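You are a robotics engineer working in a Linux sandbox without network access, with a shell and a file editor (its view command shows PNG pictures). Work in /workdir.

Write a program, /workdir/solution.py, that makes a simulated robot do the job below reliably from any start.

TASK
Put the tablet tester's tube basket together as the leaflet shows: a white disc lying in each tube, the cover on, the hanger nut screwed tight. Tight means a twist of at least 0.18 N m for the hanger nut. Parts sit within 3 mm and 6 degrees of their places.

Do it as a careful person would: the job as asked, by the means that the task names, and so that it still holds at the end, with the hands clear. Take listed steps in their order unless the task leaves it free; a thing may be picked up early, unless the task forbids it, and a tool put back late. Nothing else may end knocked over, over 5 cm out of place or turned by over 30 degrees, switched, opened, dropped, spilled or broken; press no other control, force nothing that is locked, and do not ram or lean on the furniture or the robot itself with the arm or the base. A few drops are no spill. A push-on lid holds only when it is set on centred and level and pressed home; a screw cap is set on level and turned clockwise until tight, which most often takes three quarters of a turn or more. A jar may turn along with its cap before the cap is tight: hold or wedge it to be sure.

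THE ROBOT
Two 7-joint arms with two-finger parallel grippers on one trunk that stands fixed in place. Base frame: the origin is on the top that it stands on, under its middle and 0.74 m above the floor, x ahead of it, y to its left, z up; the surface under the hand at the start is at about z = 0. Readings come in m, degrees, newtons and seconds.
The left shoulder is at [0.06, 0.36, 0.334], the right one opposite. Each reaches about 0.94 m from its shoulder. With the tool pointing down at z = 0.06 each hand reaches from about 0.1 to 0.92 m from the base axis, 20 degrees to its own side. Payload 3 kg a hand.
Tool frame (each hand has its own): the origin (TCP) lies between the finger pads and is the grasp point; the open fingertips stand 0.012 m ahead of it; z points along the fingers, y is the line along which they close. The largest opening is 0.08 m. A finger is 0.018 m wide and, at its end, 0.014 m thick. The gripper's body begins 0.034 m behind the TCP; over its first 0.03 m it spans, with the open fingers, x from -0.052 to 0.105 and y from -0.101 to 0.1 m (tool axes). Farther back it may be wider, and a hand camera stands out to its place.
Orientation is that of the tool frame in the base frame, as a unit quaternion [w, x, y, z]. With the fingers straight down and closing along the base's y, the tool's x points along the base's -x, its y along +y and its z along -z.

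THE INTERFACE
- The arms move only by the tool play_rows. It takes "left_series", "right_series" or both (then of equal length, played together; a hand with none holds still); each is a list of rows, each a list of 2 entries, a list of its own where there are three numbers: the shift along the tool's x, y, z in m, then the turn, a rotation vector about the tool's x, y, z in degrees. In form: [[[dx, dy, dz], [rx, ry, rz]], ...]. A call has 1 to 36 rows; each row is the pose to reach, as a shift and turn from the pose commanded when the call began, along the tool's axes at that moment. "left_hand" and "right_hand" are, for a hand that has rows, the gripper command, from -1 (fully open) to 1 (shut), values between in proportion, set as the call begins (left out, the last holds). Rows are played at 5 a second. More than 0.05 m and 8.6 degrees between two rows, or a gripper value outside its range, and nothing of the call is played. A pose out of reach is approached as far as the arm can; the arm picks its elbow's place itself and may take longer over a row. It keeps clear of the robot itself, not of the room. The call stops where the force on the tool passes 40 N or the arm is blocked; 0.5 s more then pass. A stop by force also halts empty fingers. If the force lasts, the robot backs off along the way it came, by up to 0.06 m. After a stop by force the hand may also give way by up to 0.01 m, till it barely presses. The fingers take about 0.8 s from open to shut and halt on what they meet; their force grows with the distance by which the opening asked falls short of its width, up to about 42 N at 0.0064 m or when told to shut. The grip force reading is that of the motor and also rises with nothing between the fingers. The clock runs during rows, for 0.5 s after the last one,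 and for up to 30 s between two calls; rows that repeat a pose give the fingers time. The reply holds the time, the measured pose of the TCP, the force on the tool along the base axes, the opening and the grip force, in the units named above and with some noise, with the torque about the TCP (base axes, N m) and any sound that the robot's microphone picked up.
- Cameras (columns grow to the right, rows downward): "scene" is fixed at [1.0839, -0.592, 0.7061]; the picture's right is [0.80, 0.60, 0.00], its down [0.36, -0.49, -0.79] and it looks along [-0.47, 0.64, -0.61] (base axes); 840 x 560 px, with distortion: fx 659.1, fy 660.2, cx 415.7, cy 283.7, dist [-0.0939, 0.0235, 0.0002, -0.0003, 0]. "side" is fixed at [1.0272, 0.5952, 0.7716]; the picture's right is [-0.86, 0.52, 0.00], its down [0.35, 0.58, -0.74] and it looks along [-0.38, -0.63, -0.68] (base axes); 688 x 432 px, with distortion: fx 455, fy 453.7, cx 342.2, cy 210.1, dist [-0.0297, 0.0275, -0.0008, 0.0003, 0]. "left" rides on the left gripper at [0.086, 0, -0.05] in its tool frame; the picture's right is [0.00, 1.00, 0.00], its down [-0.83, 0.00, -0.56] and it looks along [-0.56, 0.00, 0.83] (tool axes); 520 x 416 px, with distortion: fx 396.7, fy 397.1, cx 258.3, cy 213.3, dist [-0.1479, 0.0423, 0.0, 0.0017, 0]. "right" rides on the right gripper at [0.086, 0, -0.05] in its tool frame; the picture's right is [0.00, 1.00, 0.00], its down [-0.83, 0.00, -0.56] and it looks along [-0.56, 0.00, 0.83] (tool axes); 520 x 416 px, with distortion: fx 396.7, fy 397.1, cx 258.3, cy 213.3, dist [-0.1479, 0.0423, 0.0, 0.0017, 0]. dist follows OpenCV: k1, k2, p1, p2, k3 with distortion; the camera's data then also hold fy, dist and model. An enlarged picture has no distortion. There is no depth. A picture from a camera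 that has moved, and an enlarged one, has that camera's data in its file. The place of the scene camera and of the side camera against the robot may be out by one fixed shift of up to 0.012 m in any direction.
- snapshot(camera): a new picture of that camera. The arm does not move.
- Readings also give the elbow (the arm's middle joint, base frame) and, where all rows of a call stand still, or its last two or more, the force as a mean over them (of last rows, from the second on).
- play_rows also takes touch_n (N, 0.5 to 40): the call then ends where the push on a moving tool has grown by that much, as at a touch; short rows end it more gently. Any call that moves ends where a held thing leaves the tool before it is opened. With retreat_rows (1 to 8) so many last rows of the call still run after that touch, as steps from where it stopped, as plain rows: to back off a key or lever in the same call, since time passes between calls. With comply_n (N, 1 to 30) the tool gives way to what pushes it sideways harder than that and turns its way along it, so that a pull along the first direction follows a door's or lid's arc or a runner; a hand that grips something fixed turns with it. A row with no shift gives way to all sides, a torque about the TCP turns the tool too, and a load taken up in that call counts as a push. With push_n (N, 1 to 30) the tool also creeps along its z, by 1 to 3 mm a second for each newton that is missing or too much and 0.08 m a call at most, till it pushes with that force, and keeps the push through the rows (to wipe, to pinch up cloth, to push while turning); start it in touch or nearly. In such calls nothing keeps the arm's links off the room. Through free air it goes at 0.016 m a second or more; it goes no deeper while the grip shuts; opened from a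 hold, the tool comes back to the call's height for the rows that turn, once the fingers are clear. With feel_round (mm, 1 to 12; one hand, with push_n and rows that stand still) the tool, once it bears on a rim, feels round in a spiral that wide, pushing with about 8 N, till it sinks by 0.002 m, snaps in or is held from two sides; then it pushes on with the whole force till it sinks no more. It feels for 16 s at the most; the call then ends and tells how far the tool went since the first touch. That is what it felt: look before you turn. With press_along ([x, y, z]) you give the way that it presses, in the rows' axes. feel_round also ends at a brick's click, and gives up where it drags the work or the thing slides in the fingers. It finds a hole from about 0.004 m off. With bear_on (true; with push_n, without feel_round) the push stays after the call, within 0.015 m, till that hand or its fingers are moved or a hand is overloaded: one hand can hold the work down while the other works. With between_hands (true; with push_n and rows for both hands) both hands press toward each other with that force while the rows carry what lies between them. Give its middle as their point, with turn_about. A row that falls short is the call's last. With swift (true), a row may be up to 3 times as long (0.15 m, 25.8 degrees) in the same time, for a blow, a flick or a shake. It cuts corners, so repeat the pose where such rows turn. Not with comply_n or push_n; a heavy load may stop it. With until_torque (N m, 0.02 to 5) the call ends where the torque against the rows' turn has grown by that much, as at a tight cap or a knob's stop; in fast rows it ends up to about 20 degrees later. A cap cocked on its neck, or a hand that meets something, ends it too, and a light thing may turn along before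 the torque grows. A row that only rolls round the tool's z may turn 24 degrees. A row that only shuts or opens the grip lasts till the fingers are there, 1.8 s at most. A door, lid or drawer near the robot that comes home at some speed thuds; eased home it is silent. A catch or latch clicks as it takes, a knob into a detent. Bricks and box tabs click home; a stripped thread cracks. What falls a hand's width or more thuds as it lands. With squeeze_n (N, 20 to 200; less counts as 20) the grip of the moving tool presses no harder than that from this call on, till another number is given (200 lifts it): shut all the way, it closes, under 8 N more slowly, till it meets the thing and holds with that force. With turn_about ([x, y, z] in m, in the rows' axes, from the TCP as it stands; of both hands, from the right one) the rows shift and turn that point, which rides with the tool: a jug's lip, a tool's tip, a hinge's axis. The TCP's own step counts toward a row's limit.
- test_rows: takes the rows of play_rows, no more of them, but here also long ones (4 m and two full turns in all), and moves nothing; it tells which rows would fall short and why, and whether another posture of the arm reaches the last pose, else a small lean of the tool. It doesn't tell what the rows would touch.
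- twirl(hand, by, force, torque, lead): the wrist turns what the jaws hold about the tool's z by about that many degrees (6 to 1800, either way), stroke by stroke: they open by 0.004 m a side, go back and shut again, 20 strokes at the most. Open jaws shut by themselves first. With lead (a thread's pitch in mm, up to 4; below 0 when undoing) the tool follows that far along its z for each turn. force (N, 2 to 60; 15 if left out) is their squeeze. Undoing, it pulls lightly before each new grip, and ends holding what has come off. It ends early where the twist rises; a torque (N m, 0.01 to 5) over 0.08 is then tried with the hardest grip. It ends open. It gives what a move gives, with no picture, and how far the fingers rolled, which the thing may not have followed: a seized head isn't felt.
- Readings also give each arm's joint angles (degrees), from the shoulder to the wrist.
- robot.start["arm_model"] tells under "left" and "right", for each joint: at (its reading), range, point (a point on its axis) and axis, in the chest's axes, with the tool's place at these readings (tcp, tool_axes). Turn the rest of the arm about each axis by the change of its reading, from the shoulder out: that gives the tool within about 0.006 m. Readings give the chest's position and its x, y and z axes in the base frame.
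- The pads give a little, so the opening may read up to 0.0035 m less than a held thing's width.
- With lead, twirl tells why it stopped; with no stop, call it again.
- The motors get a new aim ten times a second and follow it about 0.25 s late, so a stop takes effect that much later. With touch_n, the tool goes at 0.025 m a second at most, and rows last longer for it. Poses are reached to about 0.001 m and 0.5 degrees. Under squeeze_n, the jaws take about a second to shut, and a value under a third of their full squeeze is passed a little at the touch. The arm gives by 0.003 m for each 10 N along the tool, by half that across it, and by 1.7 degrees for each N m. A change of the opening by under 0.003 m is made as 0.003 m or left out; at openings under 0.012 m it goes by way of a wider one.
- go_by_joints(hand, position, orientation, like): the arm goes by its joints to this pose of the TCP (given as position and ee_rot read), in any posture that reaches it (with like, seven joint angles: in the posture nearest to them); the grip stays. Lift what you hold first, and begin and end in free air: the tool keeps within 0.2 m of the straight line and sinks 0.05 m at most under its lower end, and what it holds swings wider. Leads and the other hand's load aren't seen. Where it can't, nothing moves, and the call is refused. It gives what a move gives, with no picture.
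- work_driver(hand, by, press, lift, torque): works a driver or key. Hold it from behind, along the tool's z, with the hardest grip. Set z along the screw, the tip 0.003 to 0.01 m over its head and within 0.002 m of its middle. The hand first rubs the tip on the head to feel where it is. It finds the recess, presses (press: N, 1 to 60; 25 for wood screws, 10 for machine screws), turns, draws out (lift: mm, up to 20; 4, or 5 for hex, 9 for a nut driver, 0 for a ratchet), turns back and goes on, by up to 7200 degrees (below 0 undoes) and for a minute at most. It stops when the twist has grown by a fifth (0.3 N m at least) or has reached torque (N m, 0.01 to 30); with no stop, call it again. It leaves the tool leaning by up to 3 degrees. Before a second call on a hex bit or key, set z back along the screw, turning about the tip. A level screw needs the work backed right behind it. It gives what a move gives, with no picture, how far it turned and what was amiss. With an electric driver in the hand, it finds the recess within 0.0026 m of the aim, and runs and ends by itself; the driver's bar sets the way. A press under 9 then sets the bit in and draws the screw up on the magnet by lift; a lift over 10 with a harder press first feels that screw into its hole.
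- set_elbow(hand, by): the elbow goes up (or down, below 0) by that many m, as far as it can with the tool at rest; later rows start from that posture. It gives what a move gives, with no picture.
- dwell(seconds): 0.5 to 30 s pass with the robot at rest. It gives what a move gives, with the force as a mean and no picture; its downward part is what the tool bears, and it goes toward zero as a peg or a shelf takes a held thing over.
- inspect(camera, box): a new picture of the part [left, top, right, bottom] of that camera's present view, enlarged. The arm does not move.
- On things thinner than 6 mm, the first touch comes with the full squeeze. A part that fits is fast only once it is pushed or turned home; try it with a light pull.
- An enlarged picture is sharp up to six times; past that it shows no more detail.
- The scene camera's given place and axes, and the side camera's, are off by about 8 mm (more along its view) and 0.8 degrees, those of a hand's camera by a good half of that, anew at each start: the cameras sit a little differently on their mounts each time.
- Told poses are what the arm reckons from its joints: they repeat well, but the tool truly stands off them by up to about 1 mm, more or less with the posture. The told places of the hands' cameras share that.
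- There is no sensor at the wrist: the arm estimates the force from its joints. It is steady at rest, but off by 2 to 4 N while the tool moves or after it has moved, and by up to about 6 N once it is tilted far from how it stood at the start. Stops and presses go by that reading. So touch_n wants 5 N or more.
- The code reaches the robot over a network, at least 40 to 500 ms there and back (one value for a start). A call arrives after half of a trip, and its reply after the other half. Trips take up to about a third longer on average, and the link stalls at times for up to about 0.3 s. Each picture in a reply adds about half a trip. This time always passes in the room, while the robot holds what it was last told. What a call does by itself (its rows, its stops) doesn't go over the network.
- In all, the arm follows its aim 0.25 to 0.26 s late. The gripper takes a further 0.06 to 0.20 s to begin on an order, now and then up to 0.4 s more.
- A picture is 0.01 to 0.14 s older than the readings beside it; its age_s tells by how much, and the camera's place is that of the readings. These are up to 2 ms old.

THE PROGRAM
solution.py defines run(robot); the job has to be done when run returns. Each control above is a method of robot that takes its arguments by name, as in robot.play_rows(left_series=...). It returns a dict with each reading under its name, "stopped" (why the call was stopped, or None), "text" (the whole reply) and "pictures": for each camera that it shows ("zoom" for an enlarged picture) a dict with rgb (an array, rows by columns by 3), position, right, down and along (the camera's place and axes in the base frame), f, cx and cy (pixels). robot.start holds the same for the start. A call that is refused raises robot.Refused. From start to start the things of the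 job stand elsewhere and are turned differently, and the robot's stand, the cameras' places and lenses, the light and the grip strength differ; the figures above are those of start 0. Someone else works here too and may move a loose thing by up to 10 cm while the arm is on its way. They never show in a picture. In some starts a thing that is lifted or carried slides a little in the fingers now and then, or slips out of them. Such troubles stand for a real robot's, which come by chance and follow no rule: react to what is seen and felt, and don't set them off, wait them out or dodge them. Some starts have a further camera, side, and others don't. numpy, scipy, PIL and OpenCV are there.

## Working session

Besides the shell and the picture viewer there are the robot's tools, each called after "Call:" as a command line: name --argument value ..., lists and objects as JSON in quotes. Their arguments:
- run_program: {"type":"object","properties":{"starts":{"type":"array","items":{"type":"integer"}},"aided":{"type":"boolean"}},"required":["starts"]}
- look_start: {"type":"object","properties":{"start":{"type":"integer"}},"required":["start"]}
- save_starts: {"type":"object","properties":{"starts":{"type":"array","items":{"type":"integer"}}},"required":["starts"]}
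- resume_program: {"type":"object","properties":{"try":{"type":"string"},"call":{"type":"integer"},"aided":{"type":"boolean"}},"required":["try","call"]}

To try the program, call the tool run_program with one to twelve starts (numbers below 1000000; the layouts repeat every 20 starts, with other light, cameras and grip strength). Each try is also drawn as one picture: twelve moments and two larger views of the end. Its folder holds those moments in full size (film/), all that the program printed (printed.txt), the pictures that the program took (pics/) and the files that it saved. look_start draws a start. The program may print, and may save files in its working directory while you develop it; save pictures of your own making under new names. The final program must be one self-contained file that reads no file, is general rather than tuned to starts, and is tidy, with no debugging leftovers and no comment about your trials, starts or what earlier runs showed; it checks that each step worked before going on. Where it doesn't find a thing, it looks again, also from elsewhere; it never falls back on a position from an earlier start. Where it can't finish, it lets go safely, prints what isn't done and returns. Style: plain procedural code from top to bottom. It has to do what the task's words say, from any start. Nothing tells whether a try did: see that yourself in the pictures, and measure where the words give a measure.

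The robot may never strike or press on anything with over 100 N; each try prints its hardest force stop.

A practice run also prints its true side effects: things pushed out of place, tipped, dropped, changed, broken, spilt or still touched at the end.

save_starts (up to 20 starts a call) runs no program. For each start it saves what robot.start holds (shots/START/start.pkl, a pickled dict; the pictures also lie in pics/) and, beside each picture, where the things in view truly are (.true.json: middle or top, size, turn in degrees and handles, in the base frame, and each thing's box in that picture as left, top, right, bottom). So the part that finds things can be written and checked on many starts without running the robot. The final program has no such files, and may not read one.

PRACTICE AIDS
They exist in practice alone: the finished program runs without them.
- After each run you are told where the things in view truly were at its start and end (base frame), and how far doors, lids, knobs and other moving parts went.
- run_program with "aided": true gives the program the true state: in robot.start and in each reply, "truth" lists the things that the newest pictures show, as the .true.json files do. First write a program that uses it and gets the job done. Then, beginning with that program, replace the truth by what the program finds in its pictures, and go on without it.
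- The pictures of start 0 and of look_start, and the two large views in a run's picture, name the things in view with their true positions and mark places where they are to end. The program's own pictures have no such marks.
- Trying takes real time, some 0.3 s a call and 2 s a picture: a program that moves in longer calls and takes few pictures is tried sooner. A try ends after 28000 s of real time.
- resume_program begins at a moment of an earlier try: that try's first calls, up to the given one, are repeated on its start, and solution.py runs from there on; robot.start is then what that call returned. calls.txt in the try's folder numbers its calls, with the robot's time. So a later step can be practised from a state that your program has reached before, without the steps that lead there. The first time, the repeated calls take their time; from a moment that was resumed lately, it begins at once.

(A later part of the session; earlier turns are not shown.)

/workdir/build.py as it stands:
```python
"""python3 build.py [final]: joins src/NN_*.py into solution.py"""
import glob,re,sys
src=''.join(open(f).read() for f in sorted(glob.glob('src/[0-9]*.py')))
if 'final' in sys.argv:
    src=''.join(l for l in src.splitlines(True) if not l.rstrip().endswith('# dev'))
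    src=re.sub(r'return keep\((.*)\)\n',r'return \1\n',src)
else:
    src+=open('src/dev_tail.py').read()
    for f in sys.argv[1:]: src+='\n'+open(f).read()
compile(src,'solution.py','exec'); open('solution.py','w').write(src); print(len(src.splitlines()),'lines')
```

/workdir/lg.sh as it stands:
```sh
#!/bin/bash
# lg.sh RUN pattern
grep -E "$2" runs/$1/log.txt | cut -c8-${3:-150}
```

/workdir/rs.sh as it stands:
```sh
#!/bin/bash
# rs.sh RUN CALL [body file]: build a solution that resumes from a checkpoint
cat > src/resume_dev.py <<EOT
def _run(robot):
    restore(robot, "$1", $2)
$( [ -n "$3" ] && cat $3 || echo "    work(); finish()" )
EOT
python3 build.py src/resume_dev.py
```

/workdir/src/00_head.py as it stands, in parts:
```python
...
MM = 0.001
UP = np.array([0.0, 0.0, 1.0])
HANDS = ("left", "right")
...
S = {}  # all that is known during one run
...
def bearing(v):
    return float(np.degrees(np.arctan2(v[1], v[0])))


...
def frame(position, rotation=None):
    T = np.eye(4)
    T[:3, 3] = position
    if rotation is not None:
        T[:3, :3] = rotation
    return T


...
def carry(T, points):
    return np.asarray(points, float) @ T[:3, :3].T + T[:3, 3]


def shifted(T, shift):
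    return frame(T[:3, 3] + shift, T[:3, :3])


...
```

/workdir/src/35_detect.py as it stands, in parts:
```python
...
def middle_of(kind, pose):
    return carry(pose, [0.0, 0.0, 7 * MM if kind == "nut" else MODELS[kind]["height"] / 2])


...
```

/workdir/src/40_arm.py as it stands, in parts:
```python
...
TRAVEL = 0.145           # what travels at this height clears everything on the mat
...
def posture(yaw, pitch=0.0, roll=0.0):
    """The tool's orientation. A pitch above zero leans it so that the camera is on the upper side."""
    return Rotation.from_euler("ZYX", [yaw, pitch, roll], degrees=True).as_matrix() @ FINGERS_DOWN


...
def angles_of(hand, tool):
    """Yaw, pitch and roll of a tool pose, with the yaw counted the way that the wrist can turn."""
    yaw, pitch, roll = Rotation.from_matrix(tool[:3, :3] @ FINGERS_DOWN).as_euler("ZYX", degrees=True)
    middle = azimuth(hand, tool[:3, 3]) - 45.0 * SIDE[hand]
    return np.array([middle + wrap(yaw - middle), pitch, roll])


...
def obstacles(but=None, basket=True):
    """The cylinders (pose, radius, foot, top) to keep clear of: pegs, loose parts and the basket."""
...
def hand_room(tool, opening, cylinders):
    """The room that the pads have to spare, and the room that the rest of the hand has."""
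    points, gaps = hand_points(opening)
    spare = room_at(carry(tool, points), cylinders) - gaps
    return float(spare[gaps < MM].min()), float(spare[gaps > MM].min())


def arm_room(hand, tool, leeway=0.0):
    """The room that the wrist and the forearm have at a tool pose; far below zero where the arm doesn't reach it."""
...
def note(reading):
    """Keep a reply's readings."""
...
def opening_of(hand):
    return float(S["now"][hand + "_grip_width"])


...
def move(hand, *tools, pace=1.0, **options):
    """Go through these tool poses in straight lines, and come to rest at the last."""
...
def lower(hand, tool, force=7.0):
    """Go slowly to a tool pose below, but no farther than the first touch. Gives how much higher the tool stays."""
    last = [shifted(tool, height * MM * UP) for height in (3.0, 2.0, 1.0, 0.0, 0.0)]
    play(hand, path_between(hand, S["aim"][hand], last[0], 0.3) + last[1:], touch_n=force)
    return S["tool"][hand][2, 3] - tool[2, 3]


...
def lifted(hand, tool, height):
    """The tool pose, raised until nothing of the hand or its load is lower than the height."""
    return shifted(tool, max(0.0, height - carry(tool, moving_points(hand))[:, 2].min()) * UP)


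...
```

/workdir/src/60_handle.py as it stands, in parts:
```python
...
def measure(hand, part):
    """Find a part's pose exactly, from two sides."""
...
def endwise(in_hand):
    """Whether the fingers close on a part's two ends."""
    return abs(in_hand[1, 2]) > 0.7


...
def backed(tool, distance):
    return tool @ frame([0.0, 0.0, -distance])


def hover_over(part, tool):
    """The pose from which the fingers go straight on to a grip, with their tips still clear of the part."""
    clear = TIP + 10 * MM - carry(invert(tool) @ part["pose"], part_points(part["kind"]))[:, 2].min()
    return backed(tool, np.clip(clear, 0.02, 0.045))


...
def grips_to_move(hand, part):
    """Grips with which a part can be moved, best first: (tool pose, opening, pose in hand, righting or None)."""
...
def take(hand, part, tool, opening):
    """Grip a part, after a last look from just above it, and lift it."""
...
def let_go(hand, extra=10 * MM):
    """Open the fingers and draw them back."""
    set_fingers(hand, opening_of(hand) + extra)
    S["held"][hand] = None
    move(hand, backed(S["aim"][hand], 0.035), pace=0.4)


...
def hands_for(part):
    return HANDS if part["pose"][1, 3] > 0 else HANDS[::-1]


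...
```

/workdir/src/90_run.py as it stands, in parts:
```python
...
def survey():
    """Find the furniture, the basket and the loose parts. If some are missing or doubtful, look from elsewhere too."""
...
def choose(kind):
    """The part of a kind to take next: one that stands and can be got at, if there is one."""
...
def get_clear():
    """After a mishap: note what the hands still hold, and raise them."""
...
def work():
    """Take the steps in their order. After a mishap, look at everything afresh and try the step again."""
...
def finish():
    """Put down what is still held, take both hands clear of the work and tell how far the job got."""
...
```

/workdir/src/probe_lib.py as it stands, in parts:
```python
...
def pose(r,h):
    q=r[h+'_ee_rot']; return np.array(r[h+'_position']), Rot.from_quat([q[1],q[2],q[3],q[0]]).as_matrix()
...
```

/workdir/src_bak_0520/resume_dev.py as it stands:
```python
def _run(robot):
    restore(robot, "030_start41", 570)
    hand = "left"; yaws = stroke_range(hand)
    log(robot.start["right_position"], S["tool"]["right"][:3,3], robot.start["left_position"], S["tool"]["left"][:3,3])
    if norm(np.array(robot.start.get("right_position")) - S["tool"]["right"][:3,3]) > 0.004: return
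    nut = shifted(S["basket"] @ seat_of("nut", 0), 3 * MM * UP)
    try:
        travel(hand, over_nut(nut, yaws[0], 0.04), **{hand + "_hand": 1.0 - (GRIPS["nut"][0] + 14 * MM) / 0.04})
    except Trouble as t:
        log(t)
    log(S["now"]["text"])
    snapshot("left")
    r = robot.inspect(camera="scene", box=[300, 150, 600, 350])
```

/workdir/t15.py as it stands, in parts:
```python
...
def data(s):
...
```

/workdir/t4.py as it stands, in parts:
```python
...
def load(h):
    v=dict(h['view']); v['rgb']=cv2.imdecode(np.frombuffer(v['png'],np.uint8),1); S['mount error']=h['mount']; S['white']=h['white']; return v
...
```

```bash
cd /workdir; awk '{printf "%s:%s:%s  ", $1, $2, substr($4,1,4)} NR%12==0{print ""}' runs/045_start132/calls.txt | tail -32; ls runs/045_start132; cat src/70_build.py
```

```text
337:657.5:dwel  338:658.6:play  339:660.0:dwel  340:661.4:play  341:662.6:play  342:665.4:play  343:665.6:snap  344:668.0:play  345:668.2:snap  346:670.5:play  347:670.9:snap  348:673.4:play  
349:673.7:snap  350:676.0:play  351:676.3:snap  352:678.6:play  353:678.9:snap  354:681.7:play  355:683.7:play  356:687.3:play  357:687.5:snap  358:690.0:play  359:690.3:snap  360:692.4:play  
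361:692.7:snap  362:695.2:play  363:695.5:snap  364:697.8:play  365:698.1:snap  366:700.4:play  367:700.8:snap  368:704.3:play  369:704.5:insp  370:708.5:play  371:708.9:insp  372:733.0:play  
373:735.0:play  374:739.2:play  375:739.4:insp  376:743.4:play  377:744.5:set_  378:744.8:insp  379:747.2:play  380:748.3:set_  381:749.7:play  382:750.0:insp  383:751.9:play  384:753.5:play  
385:755.1:play  386:759.8:play  387:760.9:play  388:761.2:insp  389:764.7:play  390:765.0:insp  391:768.3:play  392:770.8:play  393:771.1:insp  394:772.6:play  395:774.7:play  396:775.0:insp  
397:776.5:play  398:779.6:play  399:781.4:play  400:781.7:insp  401:783.2:play  402:786.8:play  403:788.1:play  404:789.7:play  405:790.9:play  406:791.1:insp  407:794.7:play  408:795.0:insp  
409:799.0:play  410:799.2:insp  411:801.7:play  412:803.1:play  413:803.4:insp  414:805.4:play  415:806.8:play  416:808.4:play  417:815.6:play  418:816.7:set_  419:817.9:play  420:818.2:insp  
421:819.6:play  422:822.1:play  423:822.4:insp  424:823.9:play  425:826.1:play  426:826.4:insp  427:837.9:play  428:841.5:play  429:842.9:play  430:844.5:play  431:845.7:play  432:846.0:insp  
433:852.1:play  434:853.2:set_  435:853.5:insp  436:857.5:play  437:858.8:set_  438:859.0:insp  439:868.8:play  440:869.9:set_  441:871.6:play  442:871.9:insp  443:874.3:play  444:875.9:play  
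445:877.5:play  446:883.5:play  447:885.5:play  448:885.8:insp  449:888.3:play  450:889.8:play  451:891.4:play  452:894.0:play  453:894.3:insp  454:898.2:play  455:898.5:insp  456:907.3:play  
457:908.4:set_  458:910.1:play  459:910.4:insp  460:913.1:play  461:914.5:play  462:916.1:play  463:922.3:play  464:924.3:play  465:924.6:insp  466:926.9:play  467:928.5:play  468:930.2:play  
469:933.6:play  470:933.9:insp  471:937.8:play  472:939.6:set_  473:939.8:insp  474:942.2:play  475:943.6:play  476:944.0:insp  477:946.0:play  478:947.5:play  479:949.1:play  480:954.2:play  
481:955.4:play  482:955.6:insp  483:957.0:play  484:959.5:play  485:959.8:insp  486:961.2:play  487:963.4:play  488:963.7:insp  489:965.2:play  490:968.8:play  491:970.2:play  492:971.7:play  
493:972.9:play  494:973.2:insp  495:982.4:play  496:982.8:insp  497:988.2:play  498:988.5:insp  499:1006.2:dwel  500:1007.4:play  501:1008.6:dwel  502:1009.8:play  503:1015.6:play  504:1015.9:snap  
505:1018.2:play  506:1018.5:snap  507:1020.7:play  508:1020.9:snap  509:1023.5:play  510:1023.7:snap  511:1026.0:play  512:1026.3:snap  513:1028.7:play  514:1029.0:snap  515:1032.3:play  516:1034.3:play  
517:1038.8:play  518:1039.0:snap  519:1041.4:play  520:1041.6:snap  521:1043.9:play  522:1044.2:snap  523:1046.8:play  524:1047.0:snap  525:1049.4:play  526:1049.7:snap  527:1052.0:play  528:1052.3:snap  
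529:1055.6:play  530:1055.9:insp  531:1059.8:play  532:1060.1:insp  533:1090.7:play  534:1092.7:play  535:1096.5:play  536:1096.7:insp  537:1102.1:play  538:1102.4:insp  539:1120.5:dwel  540:1121.7:play  
541:1123.0:dwel  542:1124.2:play  543:1129.4:play  544:1129.7:snap  545:1132.0:play  546:1132.3:snap  547:1134.4:play  548:1134.7:snap  549:1137.2:play  550:1137.5:snap  551:1139.6:play  552:1139.9:snap  
553:1142.2:play  554:1142.5:snap  555:1145.7:play  556:1147.7:play  557:1151.7:play  558:1151.9:snap  559:1154.3:play  560:1154.5:snap  561:1156.7:play  562:1157.0:snap  563:1159.6:play  564:1159.9:snap  
565:1162.2:play  566:1162.5:snap  567:1164.8:play  568:1165.1:snap  569:1168.6:play  570:1168.8:insp  571:1172.9:play  572:1173.2:insp  573:1203.8:play  574:1205.7:play  575:1209.6:play  576:1210.0:insp  
577:1215.3:play  578:1215.6:insp  579:1235.3:dwel  580:1236.5:play  581:1237.7:dwel  582:1238.9:play  583:1244.2:play  584:1244.5:snap  585:1246.8:play  586:1247.1:snap  587:1249.2:play  588:1249.5:snap  
589:1252.0:play  590:1252.3:snap  591:1254.6:play  592:1254.9:snap  593:1257.2:play  594:1257.5:snap  595:1261.0:play  596:1263.0:play  597:1267.8:play  598:1269.4:set_  599:1269.7:snap  600:1271.8:play  
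601:1272.1:snap  602:1274.4:play  603:1274.7:snap  604:1277.3:play  605:1277.5:snap  606:1279.8:play  607:1280.2:snap  608:1282.5:play  609:1282.8:snap  610:1286.1:play  611:1286.3:insp  612:1290.3:play  
613:1290.5:insp  614:1313.5:play  615:1313.8:insp  616:1317.8:play  617:1318.1:insp  618:1328.6:play  619:1330.6:play  620:1334.4:play  621:1334.7:insp  622:1340.2:play  623:1340.4:insp  624:1360.9:dwel  
625:1362.1:play  626:1363.4:dwel  627:1364.6:play  628:1369.8:play  629:1370.1:snap  630:1372.2:play  631:1372.5:snap  632:1374.6:play  633:1374.9:snap  634:1377.5:play  635:1377.8:snap  636:1380.1:play  
637:1380.4:snap  638:1382.7:play  639:1383.0:snap  640:1385.7:play  641:1387.8:play  642:1391.3:play  643:1391.6:snap  644:1394.0:play  645:1394.2:snap  646:1396.3:play  647:1396.5:snap  648:1399.2:play  
649:1399.5:snap  650:1401.8:play  651:1402.1:snap  652:1404.4:play  653:1404.7:snap  654:1408.2:play  655:1408.5:insp  656:1412.5:play  657:1412.7:insp  658:1439.9:play  659:1441.9:play  660:1445.8:play  
661:1446.0:insp  662:1451.4:play  663:1451.6:insp  664:1469.8:dwel  665:1471.0:play  666:1472.3:dwel  667:1473.5:play  668:1478.7:play  669:1479.0:snap  670:1481.1:play  671:1481.4:snap  672:1483.5:play  
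673:1483.8:snap  674:1486.3:play  675:1486.6:snap  676:1488.9:play  677:1489.2:snap  678:1491.5:play  679:1491.8:snap  680:1495.2:play  681:1497.1:play  682:1501.6:play  683:1501.9:snap  684:1504.0:play  
685:1504.3:snap  686:1506.4:play  687:1506.7:snap  688:1509.2:play  689:1509.5:snap  690:1511.9:play  691:1512.2:snap  692:1514.6:play  693:1514.9:snap  694:1518.1:play  695:1518.3:insp  696:1522.3:play  
697:1522.6:insp  698:1551.2:play  699:1553.2:play  700:1557.0:play  701:1557.3:insp  702:1562.7:play  703:1563.0:insp  704:1581.9:dwel  705:1583.1:play  706:1584.3:dwel  707:1585.5:play  708:1586.8:dwel  
709:1588.0:play  710:1589.3:dwel  711:1590.5:play  712:1595.5:play  713:1597.5:play  calls.txt
film
film.png
pics
printed.txt
solution.py


# ---------------------------------------------------------------- putting the basket together

# The heights of a part's foot over the base's at which its aim is checked on the way down.
CHECK_HEIGHTS = {"spacer": (128, 112), "plate": (128, 112), "tube": (128, 90, 60), "disc": (128, 88),
                 "cover": (128, 112), "nut": (128, 112)}
# Less high than this over its seat, a disc is in its tube's mouth and the nut is on the post, not on top of them.
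DEEP_ENOUGH = {"disc": 76.0 * MM, "nut": 7.6 * MM}


def basket_points():
    circle = 47 * MM * heading(30.0 * np.arange(12))
    heights = (0.05, 0.085) if has("tube") else (0.005, 0.055) if has("plate") else (0.005, 0.015)
    return carry(S["basket"], np.r_[circle + heights[0] * UP, circle + heights[1] * UP, [0.11 * UP]])


def bulk_as_solids(kind):
    """Solids that take in all that a part may hide."""
    sizes = [] if kind == "tube" else bulk_of(kind)
    return [(0.0, 0.0, foot - MM, top + MM, radius + 1.5 * MM, (), 0.0) for radius, foot, top in sizes]


def see_basket(views, screens=(), spins=(0.0,)):
    """Find the basket again; it stands loose on the mat."""
    start, model, prior = level(S["basket"], S["basket"][2, 3]), basket_model(), stiffness(3 * MM, 0.5 * MM, 0.1, 2.0)
    pose, support = best_fit(model, [spun(start, spin) for spin in spins], views, 2.5 * MM, prior, 0.35 * MM, screens)
    if support < 0.52:
        poses = [shifted(spun(start, spin), step) for spin in {*spins, -8.0, -4.0, 4.0, 8.0} for step in SCATTER]
        pose = best_fit(model, [pose] + poses, views, 3.5 * MM, prior, screens=screens)[0]
        pose, support = fit(model, pose, views, 1.5 * MM, prior, screens)
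    log("basket", support, "change", difference(pose, start) * [1e3, 1e3, 1e3, 57.3, 57.3, 57.3])  # dev
    if support < 0.35:
        raise Trouble("the basket is not where it was")
    S["basket"] = pose


def see_seat(kind, number, view, screens):
    """Where the part has to enter. The plate and the tubes have some play, so their own edges decide."""
    host = {"tube": ("plate", 0), "disc": ("tube", number)}.get(kind)
    if host is None:
        return S["basket"] @ seat_of(kind, number)
    start = S["basket"] @ seat_of(*host)
    model = TUBE_MOUTH if kind == "disc" else MODELS["plate"]
    pose, support = fit(model, start, [view], 0.9 * MM, stiffness(0.7 * MM, 0.1 * MM, 0.05, 1.0), screens)
    log("seat", support, "change", difference(pose, start) * [1e3, 1e3, 1e3, 57.3, 57.3, 57.3])  # dev
    return (pose if support > 0.3 else start) @ invert(seat_of(*host)) @ seat_of(kind, number)


def basket_cylinders():
    """What the fingers have to keep clear of inside the basket."""
    found = [(S["basket"], 5 * MM, 0.0, 107 * MM)] + [(S["basket"] @ frame(rod), 3 * MM, 0.0, 66 * MM) for rod in RODS]
    return found + [(S["basket"] @ seat_of(*step), *size) for step in S["fitted"] for size in bulk_of(step[0])]


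def tool_over(seat, in_hand, spin, rise):
    """The tool pose that has the held part so far over its seat, with the tool turned by spin against the seat."""
    straight = swing(in_hand[:3, 2], -UP)
    rotation = seat[:3, :3] @ posture(spin) @ straight
    return frame(carry(seat, rise * UP) - rotation @ in_hand[:3, 3], rotation)


def spin_for_plate(in_hand, near):
    """The tool's turn against the seat, nearest to this one, at which the plate's small holes are over the rods."""
    return near - wrap(bearing((tool_over(np.eye(4), in_hand, near, 0.0) @ in_hand)[:3, 0]), 120.0)


def lowest_rise(hand, seat, spin, cylinders):
    """How far over its seat the part is when the hand can go no lower, or None where it can't get near."""
    held = S["held"][hand]
    opening = GRIPS[held["kind"]][0] + 7 * MM
    least = {"spacer": 20.0, "disc": 70.0}.get(held["kind"], 0.0)
    for rise in (least + np.arange(0.0, 14.0, 0.5)) * MM:
        if min(hand_room(tool_over(seat, held["in hand"], spin, rise), opening, cylinders)) > 0:
            return rise
    return None


def plan_entry(hand, kind, number):
    """The turn of the tool that lets the part be taken lowest."""
    seat, in_hand = S["basket"] @ seat_of(kind, number), S["held"][hand]["in hand"]
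    cylinders, options = basket_cylinders() + obstacles(basket=False), []
    spins = [spin_for_plate(in_hand, near) for near in (0, 120, 240)] if kind == "plate" else range(0, 360, 15)
    for spin in spins:
        tools = [tool_over(seat, in_hand, spin, (height - SEAT_HEIGHTS[kind]) * MM) for height in (140.0, 85.0)]
        rise = lowest_rise(hand, seat, spin, cylinders) if all(arm_fits(hand, tool) for tool in tools) else None
        if rise is not None:
            pads = hand_room(tool_over(seat, in_hand, spin, rise), GRIPS[kind][0] + 7 * MM, cylinders)[0]
            ahead = angles_of(hand, tools[0])[0] / 40 if kind == "nut" else 0.0
            options.append((rise / MM + effort_to(hand, tools[0]) - min(pads, 4 * MM) / MM - ahead, spin))
    if not options:
        raise Trouble(f"the {hand} hand can't get over the basket")
    return min(options)[1]


def askew(held):
    return angle_between(held["in hand"][:3, 2], -UP) > 6.0


def aim(hand, kind, number, spin, heights):
    """Bring the held part down to just over its entry, steering by the camera. Gives its seat and the tool's turn."""
    held, seat = S["held"][hand], None
    for stage, rise in enumerate((np.array(heights) - SEAT_HEIGHTS[kind]) * MM):
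        if stage:
            move(hand, tool_over(seat, held["in hand"], spin, rise), pace=0.5, touch_n=8.0)
        for _ in range(3):
            view = whole = look_at(hand, np.r_[basket_points(), held_points(hand)], 3 * MM)
            if kind == "disc" and stage:
                view = look_at(hand, np.r_[held_points(hand), held_points(hand) - 0.015 * UP])
            see_held(hand, view)
            screens = [(bulk_as_solids(kind), view["tool"] @ held["in hand"])]
            see_basket([whole], screens)
            seat = see_seat(kind, number, view, screens)
            if askew(held):
                return seat, spin
            spin = spin_for_plate(held["in hand"], spin) if kind == "plate" else spin
            tool = tool_over(seat, held["in hand"], spin, rise)
            miss = difference(view["tool"] @ held["in hand"], tool @ held["in hand"])
            log("aim", kind, number, rise * 1e3, "miss", miss * [1e3, 1e3, 1e3, 57.3, 57.3, 57.3], "yaw", angles_of(hand, tool)[0])  # dev
            move(hand, tool, pace=0.5)
            if norm(miss[:2]) < 1.5 * MM and norm(miss[3:]) < np.radians(1.5):
                break
    return seat, spin


def enter(hand, kind, number):
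    """Lower the held part into its place, as far as the fingers can follow it. Where it catches, aim again.
    Gives whether it went in."""
    held, spin, heights = S["held"][hand], plan_entry(hand, kind, number), CHECK_HEIGHTS[kind]
    over = lambda seat, height: tool_over(seat, held["in hand"], spin, (height - SEAT_HEIGHTS[kind]) * MM)
    travel(hand, over(S["basket"] @ seat_of(kind, number), heights[0]))
    for _ in range(3):
        seat, spin = aim(hand, kind, number, spin, heights)
        rise = None if askew(held) else lowest_rise(hand, seat, spin, basket_cylinders())
        if rise is None:
            return False
        short = lower(hand, tool_over(seat, held["in hand"], spin, rise + 0.3 * MM))
        log("enter", kind, number, "rise", rise * 1e3, "short", short * 1e3, S["now"][hand + "_ft_force"])  # dev
        check_grip(hand)
        if kind in ("disc", "nut"):
            see_held(hand, look_at(hand, held_points(hand)))
            pose = S["tool"][hand] @ held["in hand"]
            log("foot", (pose[2, 3] - seat[2, 3]) * 1e3, tilt_of(pose))  # dev
            if pose[2, 3] - seat[2, 3] < DEEP_ENOUGH[kind] and tilt_of(pose) < 4.0:
                return True
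        elif short < 1.8 * MM:
            return True
        heights = heights[-1:]
        move(hand, shifted(S["aim"][hand], (over(seat, heights[0]) - S["aim"][hand])[2, 3] * UP), pace=0.4)
    return False


def view_from_above(hand, place, turned):
    """A picture of the basket from straight over a place, with the hand turned by about so much from how it is."""
    yaw = angles_of(hand, S["aim"][hand])[0] + turned
    for more in (0, 30, -30, 60, -60, 90, -90, 135, -135, 180):
        tool = viewpoint(hand, place, yaw + more, 18.0, 0.30, 16.0)
        if arm_fits(hand, tool):
            travel(hand, tool)
            return look_at(hand, basket_points(), 3 * MM)
    raise Trouble(f"the {hand} hand can't look into the tubes")


def disc_in_basket(hand, number):
    """Where a tube's disc is: flat on its bottom, stuck in its mouth, or (None) neither."""
    for turned in (0.0, 50.0):
        see_basket([view_from_above(hand, (S["basket"] @ seat_of("disc", number))[:3, 3], turned)])
        seat = S["basket"] @ seat_of("disc", number)
        mouth = carry(seat, 78 * MM * UP)
        view = look_at(hand, [seat[:3, 3], mouth], 26 * MM)
        on_top, backing = see_disc(view, [shifted(seat, MODELS["tube"]["height"] * UP)], 18 * MM)
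        if backing > 0.6 and on_top[2, 3] > mouth[2] - 12 * MM:
            return on_top
        prior = stiffness(1.0 * MM, 0.3 * MM, 0.5, 5.0)
        support = fit(DISC_FACE, find_holes(view, seat, 2 * MM), [view], 0.6 * MM, prior, finest=0.25 * MM)[1]
        log("disc at bottom", number, support, "on top", backing, on_top[2, 3] * 1e3, against("disc", seat))  # dev
        if support > 0.42:
            return seat
        leanings = [unit(UP + slope * heading(yaw)) for slope in (0.4, 0.8, 1.3) for yaw in range(0, 360, 30)]
        pose, support = see_disc(view, [resting("disc", mouth, axis, mouth[2]) for axis in leanings], 5 * MM)
        log("disc in mouth", number, support, tilt_of(pose), against("disc", pose))  # dev
        if support > 0.6:
            return pose
    return None


def part_in_basket(hand, kind, number):
    """Where a part is in the basket: in its seat, caught somewhere above it, or (None) not there."""
    if kind == "disc":
        return disc_in_basket(hand, number)
    model = TUBE_MOUTH if kind == "tube" else MODELS[kind]
    prior = stiffness(0.7 * MM, 2 * MM, 0.1 if kind == "tube" else 1.0, 1.5)
    finest = (0.6 if kind == "nut" else 0.35) * MM
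    rises = np.arange(0.0, {"spacer": 62.0, "plate": 26.0, "tube": 18.0}.get(kind, 14.0), 4.0) * MM
    for again in (False, True):
        seat = S["basket"] @ seat_of(kind, number)
        points = np.r_[basket_points(), carry(shifted(seat, rises[-1] * UP), part_points(kind))]
        if again:
            views = views_round(hand, carry(seat, MODELS[kind]["height"] * UP), points, 2)
        elif norm((S["aim"][hand] - seat)[:2, 3]) < 0.03:
            move(hand, lifted(hand, S["aim"][hand], TRAVEL + 0.02 * (kind == "nut")))
            views = [look_at(hand, points, 3 * MM)]
        else:
            continue
        for view in views:
            see_basket([view], [(bulk_as_solids(kind), seat)])
            seat = S["basket"] @ seat_of(kind, number)
            poses = [shifted(seat, rise * UP) for rise in rises]
            pose, support = best_fit(model, poses, [view], 2.0 * MM, prior, finest)
            log("check", kind, number, support, difference(pose, seat) * [1e3, 1e3, 1e3, 57.3, 57.3, 57.3], against(kind, seat))  # dev
            if support > 0.52:
                return pose
    return None


def take_back(hand, kind, pose):
    """Grip a part that sticks above its seat, and draw it up."""
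    (width, top, depth), options = GRIPS[kind], []
    cylinders, opening = basket_cylinders() + obstacles(basket=False), width + 7 * MM
    leaning = tilt_of(pose) > 8.0
    spot = middle_of(kind, pose) if leaning else carry(pose, (top - depth) * UP)
    for yaw in bearing(pose[:3, 2]) + (np.array([0, 180, 12, -12, 168, 192]) if leaning else np.arange(0, 360, 15)):
        for higher in np.arange(0.0, 4.0, 0.5):
            tool = frame(spot + (TIP + higher * MM) * UP, posture(yaw))
            if min(hand_room(tool, opening, cylinders)) > 0 and arm_fits(hand, tool):
                skew = leaning * abs(wrap(yaw - bearing(pose[:3, 2]), 180))
                options.append((higher + effort_to(hand, tool) + skew, tool))
                break
    if not options:
        raise Trouble(f"the {kind} sticks where the {hand} hand can't get at it")
    tool = min(options, key=lambda option: option[0])[1]
    travel(hand, shifted(tool, 0.02 * UP), **{hand + "_hand": 1.0 - opening / 0.04})
    lower(hand, tool)
    close_on(hand, kind, pose)
    move(hand, lifted(hand, S["aim"][hand], TRAVEL), pace=0.4)
    see_held(hand, look_at(hand, held_points(hand)))


def check_place(hand, kind, number):
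    """Look at a part's place in the basket. A part that is home is noted, one that sticks is taken back.
    Gives whether there was one."""
    pose = part_in_basket(hand, kind, number)
    if pose is None:
        return False
    if pose[2, 3] - (S["basket"] @ seat_of(kind, number))[2, 3] < (DEEP_ENOUGH["nut"] if kind == "nut" else 2.5 * MM):
        S["fitted"] = [step for step in STEPS if step in S["fitted"] or step == (kind, number)]
    else:
        take_back(hand, kind, pose)
    return True


# ---------------------------------------------------------------- the nut

TIGHT = 0.18                                             # N m
SEATED = 0.35                                            # N m, at which a stroke that runs the nut down ends
LAST_GRIPS = ((30.0, 27.0), (40.0, 29.0), (40.0, 30.0))  # the squeeze and the push (N) of the strokes that tighten it


def twist_on(hand):
    return float(S["now"][hand + "_wrist_torque"][2])


def stroke(hand, degrees, push, **limit):
    """Turn the gripped nut clockwise, bearing down on it so that the basket can't turn along. The hand goes on
    pushing afterwards. Gives how far it turned."""
    start = S["aim"][hand]
    axis = frame((start @ S["held"][hand]["in hand"])[:3, 3])
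    angles = np.r_[0.0, np.linspace(0.0, degrees, int(np.ceil(degrees / 8.0)) + 1)]
    stopped = play(hand, [axis @ frame([0, 0, 0], turn(UP, -angle)) @ invert(axis) @ start for angle in angles],
                   push_n=push, **limit)
    log("stroke", bool(stopped), angles_of(hand, start)[0] - angles_of(hand, S["tool"][hand])[0], start[:3, 3] * 1e3, S["tool"][hand][:3, 3] * 1e3, S["now"][hand + "_ft_force"], S["now"][hand + "_wrist_torque"][2], opening_of(hand) * 1e3)  # dev
    if not stopped:
        S["aim"][hand] = shifted(S["tool"][hand], -ARM_GIVE * push * UP)
    check_grip(hand)
    return angles_of(hand, start)[0] - angles_of(hand, S["tool"][hand])[0]


def over_nut(nut, yaw, rise=0.0):
    return frame(nut[:3, 3] + (GRIPS["nut"][1] - GRIPS["nut"][2] + TIP + rise) * UP, posture(yaw))


def stroke_range(hand):
    """The tool's yaws at which it can turn the nut, from the start of a stroke to its end."""
    seat, runs = S["basket"] @ seat_of("nut", 0), [[]]
    for yaw in azimuth(hand, seat[:3, 3]) - 45.0 * SIDE[hand] + np.arange(108.0, -109.0, -12.0):
        tool = over_nut(seat, yaw)
        if hand_room(tool, 0.04, obstacles(basket=False))[1] > 5 * MM and arm_fits(hand, tool):
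            runs[-1].append(yaw)
        else:
            runs.append([])
    return max(runs, key=len)


def start_thread(hand):
    """Give the nut, which has just been set on the post, a first turn so that it stays there."""
    S["nut tried"] = True
    yaw = angles_of(hand, S["aim"][hand])[0]
    set_fingers(hand, 0.0, squeeze_n=HARD_SQUEEZE)
    stroke(hand, np.clip(yaw - min(stroke_range(hand), default=yaw), 24.0, 200.0), 12.0, until_torque=SEATED)
    play(hand, [S["tool"][hand]] * 3)


def ring_bearing(view, nut):
    """Which way the nut's ring stands, from the outline of its brass."""
    yaws, angles = np.arange(0.0, 180.0, 1.5), np.radians(np.arange(-50.0, 231.0, 10.0))[None, :, None]
    points = nut[:3, 3] + 35 * MM * UP + 7.4 * MM * (heading(yaws)[:, None] * np.cos(angles) + UP * np.sin(angles))
    along = UP * np.cos(angles) - heading(yaws)[:, None] * np.sin(angles)
    across, brass = unit(np.cross(along, points - camera_of(view)[:3, 3])), edge_image(view, 1.0, True)[..., 0]
    shows = sum(sign * sample(brass, project(view, points + offset * MM * across)[0]).mean(axis=1)
                for offset, sign in ((-2.7, -1), (-1.3, 1), (1.3, 1), (2.7, -1)))
    return yaws[ndimage.gaussian_filter1d(shows, 2.0, mode="wrap").argmax()]


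def see_nut(hand, yaw, expected):
    """Raise the open hand, turn it to this yaw and look at the nut on its post. Gives the nut's pose, its height
    over its seat and its ring's turn against the base."""
    above = shifted(S["aim"][hand], (over_nut(expected, yaw, 0.04) - S["aim"][hand])[2, 3] * UP)
    play(hand, path_between(hand, S["aim"][hand], above, 0.6) + [above])
    move(hand, over_nut(expected, yaw, 0.04), pace=1.3)
    view = look_at(hand, np.r_[basket_points(), carry(expected, part_points("nut"))], 3 * MM)
    see_basket([view], [(bulk_as_solids("nut"), expected)], np.arange(4.0, -45.0, -4.0))
    seat = S["basket"] @ seat_of("nut", 0)
    poses = [frame(np.r_[seat[:2, 3], expected[2, 3] + rise * MM]) for rise in (0, -3, 3)]
    pose, support = best_fit(MODELS["nut"], poses, [view], 2.0 * MM, stiffness(0.5 * MM, 2 * MM, 0.2, 1.0), 0.6 * MM)
    ring = ring_bearing(view, pose) - bearing(seat[:3, 0])
    log("nut on post", support, pose[:3, 3] * 1e3, "rise", (pose[2, 3] - seat[2, 3]) * 1e3, "ring", ring % 180, "base", bearing(seat[:3, 0]), against("nut", pose), [t["yaw"] for t in S.get("dev truth") or [] if t["name"][-3:] in ("ase", "nut")])  # dev
    if support < 0.45:
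        raise Trouble("the nut is not on its post")
    return pose, pose[2, 3] - seat[2, 3], ring


def turn_nut(hand, nut, yaw, degrees, squeeze, push, **limit):
    """One stroke: down till the palm rests on the ring, so that the push can't slide the fingers; grip, turn, let go.
    Gives how far the hand turned and the twist at the end. The twist's zero changes whenever the arm moves, so it is
    read in the same pose, once the fingers have opened."""
    move(hand, over_nut(nut, yaw, 4 * MM), pace=0.6)
    lower(hand, over_nut(nut, yaw, -6 * MM), 6.0)
    try:
        close_on(hand, "nut", nut, squeeze)
        turned, twist = stroke(hand, degrees, push, **limit), twist_on(hand)
        nut[:2, 3] = S["basket"][:2, 3] = S["tool"][hand][:2, 3]
    finally:
        S["held"][hand], pushing = None, S["aim"][hand]
        set_fingers(hand, GRIPS["nut"][0] + 14 * MM)
        S["aim"][hand] = pushing
    return turned, twist - twist_on(hand)


def screw_tight():
    """Screw the nut down, stroke by stroke, till it is on its seat and no longer follows the hand. Gives the twist that
    it then stands; a harder grip is tried while that leaves no good margin."""
    hand = max(hands_for(dict(pose=S["basket"])), key=lambda hand: len(stroke_range(hand)))
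    yaws = stroke_range(hand)
    if len(yaws) < 7:
        raise Trouble("no hand has room to turn the nut")
    nut, whole = shifted(S["basket"] @ seat_of("nut", 0), 3 * MM * UP), yaws[0] - yaws[-1]
    travel(hand, over_nut(nut, yaws[0], 0.04), **{hand + "_hand": 1.0 - (GRIPS["nut"][0] + 14 * MM) / 0.04})
    nut, gap, ring = see_nut(hand, yaws[0], nut)
    last, twists = False, []
    for _ in range(int(3600 / whole) + 10):
        if last:
            turned, twist = turn_nut(hand, nut, yaws[0], 72.0, *LAST_GRIPS[len(twists)])
        else:
            turned, twist = turn_nut(hand, nut, yaws[0], whole, HARD_SQUEEZE, 20.0, until_torque=SEATED)
        before = ring
        nut, gap, ring = see_nut(hand, yaws[0], nut)
        lags = abs(wrap(turned - (before - ring), 180.0)) > 27.0
        log("lag", wrap(turned - (before - ring), 180.0), last, "twist", twist)  # dev
        if last and lags:
            if gap > 1.5 * MM:
                raise Trouble("the nut jams above its seat")
            twists.append(twist)
            if twist > 1.4 * TIGHT or len(twists) == len(LAST_GRIPS):
                return max(twists)
        last = lags or (twist > TIGHT / 2 if last else turned < whole - 5.0 and gap < 1.5 * MM)
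    raise Trouble("the nut does not get tight")
```

```bash
cd /workdir; cat > src/b3.txt <<'EOT'
    note(robot.dwell(seconds=0.5)); S["aim"] = dict(S["tool"])
    survey()
    work(); finish()
EOT
./rs.sh 046_start132 277 src/b3.txt
```

```text
2330 lines
```

Call:
resume_program --try "045_start132" --call 502

```text
start 132: the program ran to its end; ended at 1945 s after 461 calls; force stops 0; side effects: none; picture: runs/047_start132/film.png
truly, at the start (base frame, m): basket base middle [0.565, 0.025, 0.063], turned 90.0 degrees; basket spacer middle [0.689, 0.011, 0.027], turned 24.0 degrees; basket guide plate middle [0.688, 0.143, 0.019], turned 92.0 degrees; basket tube middle [0.493, -0.298, 0.048], turned -113.0 degrees; basket disc middle [0.478, 0.15, 0.014], turned -12.0 degrees; basket tube middle [0.587, -0.198, 0.048], turned 90.0 degrees; basket disc middle [0.605, 0.113, 0.014], turned 117.0 degrees; basket tube middle [0.493, -0.199, 0.048], turned 55.0 degrees; basket disc middle [0.439, -0.027, 0.01], turned -2.0 degrees; basket tube middle [0.574, -0.334, 0.048], turned -102.0 degrees; basket disc middle [0.743, 0.321, 0.005], turned -168.0 degrees; basket tube middle [0.721, -0.078, 0.048], turned -179.0 degrees; basket disc middle [0.54, 0.411, 0.01], turned -166.0 degrees; basket tube middle [0.707, -0.201, 0.048], turned -54.0 degrees; basket disc middle [0.685, 0.307, 0.014], turned 165.0 degrees; basket cover middle [0.453, 0.275, 0.016], turned 50.0 degrees
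truly, at the end (base frame, m): basket base middle [0.578, 0.023, 0.063], turned 71.0 degrees; basket spacer middle [0.579, 0.023, 0.04], turned 2.0 degrees; basket guide plate middle [0.578, 0.023, 0.068], turned 71.0 degrees; basket tube middle [0.558, 0.047, 0.054], turned 153.0 degrees; basket disc middle [0.589, 0.053, 0.02], turned -38.0 degrees; basket tube middle [0.589, 0.052, 0.054], turned 100.0 degrees; basket disc middle [0.548, 0.018, 0.02], turned 60.0 degrees; basket tube middle [0.609, 0.029, 0.054], turned 120.0 degrees; basket disc middle [0.568, -0.006, 0.02], turned -7.0 degrees; basket tube middle [0.599, 0.0, 0.054], turned 16.0 degrees; basket disc middle [0.599, 0.0, 0.02], turned 128.0 degrees; basket tube middle [0.548, 0.017, 0.054], turned 161.0 degrees; basket disc middle [0.609, 0.029, 0.02], turned 42.0 degrees; basket tube middle [0.568, -0.006, 0.054], turned 31.0 degrees; basket disc middle [0.558, 0.047, 0.02], turned 152.0 degrees; basket cover middle [0.579, 0.023, 0.1], turned 32.0 degrees
The basket is together and its nut is tight, at 0.40 N m.
```

```bash
cd /workdir; ./lg.sh 047_start132 "TROUBLE|stand aside|leant|take|gripped|measure|stopped|held" 210 | head -30
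```

```text
c314 v15 measure right tube 0.79 [385.46 -119.78 12.81] tilt 89.79 moved [0.29 0.61 0.44] 
c314 v15 stand aside right tube 2 way None in hand [0.04 38.75 7.14] down [486.89 -225.16 28.78] [140.00 -15.00 0.00]
c317 v16 take right tube 0.91 shift [0.51 -0.07 -0.05] angles [160.73 -15.00 0.00] open 80.00
c319 v16 gripped 77.30 21.10 in hand [-0.28 38.75 7.83] [0.00 -1.00 -0.01]
c323 v17 held tube 0.94 change [-0.19 -0.16 0.31 -0.21 -0.00 -0.10]
c330 v19 measure right tube 0.86 [510.01 -193.37 21.52] tilt 89.68 moved [-0.72 0.28 -0.10] 
c330 v19 stand aside right tube 159 way [1.83 -52.32 0.00] in hand [45.90 -0.00 44.95] down [484.19 -231.40 72.81] [80.00 -52.32 0.00]
c333 v20 take right tube 0.96 shift [0.54 -0.21 -0.15] angles [50.20 38.00 0.00] open 39.80
c335 v20 gripped 24.50 20.90 in hand [-14.88 -0.03 -1.85] [0.79 0.00 0.61]
c339 v21 held tube 0.94 change [-0.07 -0.28 -0.05 -0.11 -0.23 0.29]
c346 v23 measure right tube 0.93 [485.24 -222.94 8.54] tilt 0.04 moved [-0.02 0.75 -0.46] 
c349 v24 take right tube 0.94 shift [-0.06 -0.11 0.12] angles [105.00 -0.03 0.03] open 39.80
c351 v24 gripped 24.80 20.90 in hand [-0.20 0.14 82.67] [0.00 -0.00 -1.00]
c355 v25 held tube 0.84 change [0.08 0.18 -0.24 -0.22 -0.06 -0.00]
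c358 v26 held tube 0.80 change [0.16 0.15 -0.26 -0.20 0.00 -0.00]
c361 v27 held tube 0.82 change [0.17 0.13 -0.32 -0.20 -0.04 -0.00]
c373 v30 measure left disc 0.99 [477.92 150.08 8.98] tilt 0.00 moved [0.59 0.34 0.35] 
c376 v31 take left disc 0.99 shift [-0.01 -0.11 -0.03] angles [-75.00 0.00 0.00] open 34.70
c378 v31 gripped 19.20 21.00 in hand [0.02 0.01 15.77] [0.00 -0.00 -1.00]
c383 v32 held disc 0.92 change [-0.00 -0.03 -0.46 0.00 0.20 -77.34]
c387 v34 held disc 0.94 change [-0.00 0.00 -0.47 -0.17 0.10 -77.60]
c390 v35 held disc 0.89 change [0.02 0.01 -0.49 -0.16 0.23 -77.50]
c400 v39 measure left disc 0.99 [685.01 307.57 9.25] tilt 0.00 moved [0.51 0.74 0.24] 
c403 v40 take left disc 0.99 shift [0.03 -0.28 -0.08] angles [-90.00 -0.00 0.00] open 34.70
c405 v40 gripped 19.20 20.60 in hand [-0.01 -0.00 16.14] [-0.00 0.00 -1.00]
c409 v41 held disc 0.94 change [0.12 -0.01 -0.26 -0.25 0.47 -75.64]
c413 v43 held disc 0.96 change [0.03 0.02 -0.27 -0.23 0.35 -75.45]
c416 v44 held disc 0.89 change [-0.10 0.03 -0.22 -0.12 0.26 -75.48]
c425 v48 measure left disc 0.98 [560.24 225.64 8.95] tilt 0.00 moved [0.12 0.29 0.14] 
c428 v49 take left disc 0.99 shift [0.38 0.07 -0.05] angles [-105.00 -0.00 -0.00] open 34.70
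```

```bash
cd /workdir; cat > src/b3.txt <<'EOT'
    note(robot.dwell(seconds=0.5)); S["aim"] = dict(S["tool"])
    survey()
    part = choose("tube")
    for rep in range(12):
        try:
            options = []
            measure(hands_for(part)[0], part)
            for hand in (hands_for(part) if rep % 3 else hands_for(part)[::-1]):
                options += [(hand, g) for g in grips_to_move(hand, part) if endwise(g[2])]
            if not options:
                print(rep, "no grip", part["pose"][:3, 3]); break
            hand, (tool, opening, in_hand, way) = options[0] if rep % 2 else options[len(options) // 3]
            take(hand, part, tool, opening)
            along = part["pose"][:3, 2] * np.sign(part["pose"][1, 2]) * [1, 1, 0] * (0.025 if rep < 6 else -0.035)
            move(hand, shifted(S["aim"][hand], along))
            lower(hand, shifted(tool, along), 6.0)
            part["pose"] = S["tool"][hand] @ S["held"][hand]["in hand"]
            print(rep, hand, "ok", np.round(angles_of(hand, tool)), round(opening_of(hand) * 1e3, 1), len(options))
            let_go(hand)
            S["parts"].append(part)
        except Trouble as t:
            print(rep, "trouble", t)
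            get_clear(); survey(); part = choose("tube")
    finish()
EOT
./rs.sh 046_start132 277 src/b3.txt
```

```text
2351 lines
```

Call:
resume_program --try "045_start132" --call 502

```text
start 132: the program ran to its end; ended at 1220 s after 82 calls; force stops 0; side effects: none; picture: runs/048_start132/film.png
truly, at the start (base frame, m): basket base middle [0.565, 0.025, 0.063], turned 90.0 degrees; basket spacer middle [0.689, 0.011, 0.027], turned 24.0 degrees; basket guide plate middle [0.688, 0.143, 0.019], turned 92.0 degrees; basket tube middle [0.493, -0.298, 0.048], turned -113.0 degrees; basket disc middle [0.478, 0.15, 0.014], turned -12.0 degrees; basket tube middle [0.587, -0.198, 0.048], turned 90.0 degrees; basket disc middle [0.605, 0.113, 0.014], turned 117.0 degrees; basket tube middle [0.493, -0.199, 0.048], turned 55.0 degrees; basket disc middle [0.439, -0.027, 0.01], turned -2.0 degrees; basket tube middle [0.574, -0.334, 0.048], turned -102.0 degrees; basket disc middle [0.743, 0.321, 0.005], turned -168.0 degrees; basket tube middle [0.721, -0.078, 0.048], turned -179.0 degrees; basket disc middle [0.54, 0.411, 0.01], turned -166.0 degrees; basket tube middle [0.707, -0.201, 0.048], turned -54.0 degrees; basket disc middle [0.685, 0.307, 0.014], turned 165.0 degrees; basket cover middle [0.453, 0.275, 0.016], turned 50.0 degrees
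truly, at the end (base frame, m): basket base middle [0.565, 0.025, 0.063], turned 90.0 degrees; basket guide plate middle [0.565, 0.025, 0.068], turned 90.0 degrees; basket tube middle [0.538, 0.04, 0.054], turned 173.0 degrees; basket disc middle [0.478, 0.15, 0.014], turned -12.0 degrees; basket tube middle [0.565, 0.056, 0.054], turned 120.0 degrees; basket disc middle [0.561, 0.226, 0.014], turned 91.0 degrees; basket tube middle [0.408, -0.034, 0.012], turned 161.0 degrees; basket disc middle [0.687, -0.314, 0.014], turned -24.0 degrees; basket tube middle [0.592, 0.009, 0.054], turned 35.0 degrees; basket disc middle [0.743, 0.321, 0.005], turned -168.0 degrees; basket tube middle [0.538, 0.009, 0.054], turned -180.0 degrees; basket disc middle [0.54, 0.411, 0.01], turned -166.0 degrees; basket tube middle [0.565, -0.006, 0.054], turned 51.0 degrees; basket disc middle [0.685, 0.307, 0.014], turned 165.0 degrees; basket cover middle [0.453, 0.275, 0.016], turned 50.0 degrees; hanger nut middle [0.5, -0.075, 0.031], turned 90.0 degrees
0 left ok [-19.  30.   0.] 77.3 4
1 right ok [-19.  30.   0.] 77.3 2
2 no grip [ 0.39470276 -0.07083187  0.01224822]
Not done: tube, disc, disc, disc, disc, disc, disc, cover, nut, tightening the nut.
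```

```bash
cd /workdir; cat cover.py; cat > t37.py <<'EOT'
import pickle, numpy as np, glob
src=''.join(open(f).read() for f in sorted(glob.glob('src/[0-9]*.py')))
src=''.join(l for l in src.splitlines(True) if not l.rstrip().endswith('# dev'))
exec(src)
d=pickle.load(open('runs/048_start132/data.pkl','rb'))
S.update(d['state'])
print('leaflet',S['leaflet'][:3,3],bearing(S['leaflet'][:3,0]),'mat',S['mat'][0][:3,3],bearing(S['mat'][0][:3,0]),S['mat'][1])
part=[p for p in S['parts'] if p['kind']=='tube'][0]; pose=part['pose']
print(middle_of('tube',pose), bearing(pose[:3,2]))
for yaw in bearing(pose[:3,2])+np.array([90.,-90.]):
  for pitch in (-30,-22,-15,-8,0,8,15,22,30,38):
    rot=posture(yaw,pitch); tool=frame(carry(pose,0.03875*UP)-rot@[0,0,7*MM],rot)
    cyl=obstacles(but=part)
    pr=np.min([hand_room(backed(tool,b),0.08,cyl) for b in (0,0.012,0.03)],axis=0)
    out=[]
    for hand in HANDS:
        hover=hover_over(part,tool); S['held'][hand]=None
        out.append([round(arm_room(hand,p)*1e3) for p in (tool,hover,lifted(hand,hover,TRAVEL+0.07))])
    print(round(yaw),pitch,np.round(pr*1e3,1),out)
EOT
python3 t37.py
```

```text
"""coverage of lying poses: python3 cover.py kind n seeds..."""
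import dry
from dry import *
def cov(a):
    seed,kind,n=a
    rng=np.random.default_rng(seed); f=copy.deepcopy(F2[seed]); G['note']=NOTE
    begin(Robot(seed%20)); S['now']=dict(S['now']); S.update(surveys=1,mat=f['mat'],leaflet=f['leaflet'],table=f['table'],basket=f['basket'],parts=[],pegs=f['pegs'])
    S['wall']=find_wall(); S['fitted']=STEPS[:5]; R=[]
    while len(R)<n:
        place=S['basket'][:3,3]*[1,1,0]+np.r_[rng.uniform(-.28,.22),rng.uniform(-.35,.35) if kind!='tube' else rng.uniform(-.4,.2),0]
        if place[0]<0.25 or not open_table()[tuple(plan_cells(place).round().astype(int)[::-1])]: continue
        lying=kind in('tube','nut','spacer') or (kind=='disc' and rng.random()<.3)
        pose=resting(kind,place,heading(rng.uniform(0,360)) if lying else UP)
        pts=carry(pose,part_points(kind))
        if lying:
            ends=carry(pose,[0*UP,MODELS[kind]['height']*UP]); g=[ground(e) for e in ends]
            if g[0]!=g[1] and ground(place)==0:
                k=int(g[1]>0); d=np.linspace(0,1,40)[:,None]*(ends[k]-ends[1-k])+ends[1-k]; L=(beyond_mat(d)>0).mean()*MODELS[kind]['height']
                pose=frame(ends[1-k],turn(np.cross(ends[k]-ends[1-k],UP),np.degrees(np.arctan2(.009,L))))@frame(-ends[1-k])@pose; pts=carry(pose,part_points(kind))
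        if room_at(pts,obstacles(),floor=False).min()<-0.002 or room_at(pts,[]).min()<-0.004: continue
        part=dict(kind=kind,pose=pose,support=1); S['parts']=[part]
        ok='A' if any(grip_from_above(h,part) for h in HANDS) else None
        if not ok:
            g=[x for h in hands_for(part) for x in grips_to_move(h,part)]
            ok='R' if any(x[3] for x in g) else 'M' if any(not endwise(x[2]) for x in g) else 'E' if g else '-'
        S['parts']=[]; R.append((ok,pose))
    im=sketch(seed)
    c=S['basket'][:3,3]; P=lambda p:np.round(np.stack([300-(p[...,1]-c[1])*1e3*.75,200-(p[...,0]-0.56)*1e3*.75],-1)).astype(np.int32)
    for ok,pose in R:
        e=P(carry(pose,[0*UP,MODELS[kind]['height']*UP])); cv2.line(im,tuple(e[0]),tuple(e[1]),{'-':(0,0,255),'E':(0,140,255),'M':(0,120,0)}.get(ok,(255,255,255)),3 if ok in'-E' else 1)
        if kind!='tube': cv2.circle(im,tuple(e[0]),5,{'-':(0,0,255),'E':(0,140,255),'M':(0,120,0)}.get(ok,(255,255,255)),-1)
    print(seed,{k:sum(r[0]==k for r in R) for k in 'ARME-'},flush=True)
    return im
if __name__=='__main__':
    from multiprocessing import Pool
    with Pool(2) as P: ims=P.map(cov,[(int(s),sys.argv[1],int(sys.argv[2])) for s in sys.argv[3:]],1)
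    cv2.imwrite('v/a.png',np.vstack([np.hstack(ims[i:i+2]) for i in range(0,len(ims),2)]))
leaflet [0.3615 0.02   0.    ] 0.0 mat [0.58425    0.02475001 0.009     ] 0.0 [0.13875    0.37874999]
[ 0.40742161 -0.03423036  0.01259838] 70.83790355914279
161 -30 [  3.  -11.6] [[80, 101, 202], [80, 101, 211]]
161 -22 [  3.8 -10.8] [[58, 78, 178], [73, 91, 183]]
161 -15 [ 4.6 -9.4] [[32, 50, 155], [41, 58, 157]]
161 -8 [ 5.6 -4.3] [[5, 20, 132], [8, 23, 132]]
161 0 [ 6.8 10.1] [[-27, -15, 105], [-27, -15, 104]]
161 8 [5.6 1.3] [[-51, -43, 80], [-43, -37, 82]]
161 15 [ 4.6 -7. ] [[-53, -47, 58], [-37, -38, 66]]
161 22 [  3.8 -15. ] [[1, -8, 38], [-31, -37, 54]]
161 30 [  3.  -28.4] [[-1000, -1000, 22], [-34, -43, 45]]
161 38 [  2.3 -62.8] [[-1000, -1000, 21], [-46, -57, 38]]
-19 -30 [  3.  -80.6] [[-1000, -1000, 22], [-1000, -1000, -1000]]
-19 -22 [  3.8 -68.4] [[-1000, -1000, 38], [-1000, -1000, 54]]
-19 -15 [  4.6 -57.6] [[-53, -47, 58], [-1000, -1000, 66]]
-19 -8 [  5.6 -45.5] [[-51, -43, 80], [-43, -37, 82]]
-19 0 [  6.8 -30.1] [[-27, -15, 105], [-27, -15, 104]]
-19 8 [  5.6 -13.6] [[5, 20, 132], [8, 23, 132]]
-19 15 [ 4.6 -1.3] [[32, 50, 155], [41, 58, 157]]
-19 22 [3.8 8.8] [[58, 78, 178], [73, 91, 183]]
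-19 30 [ 3.  -5.6] [[80, 101, 202], [80, 101, 211]]
-19 38 [  2.3 -16.8] [[65, 85, 226], [65, 85, 219]]
```

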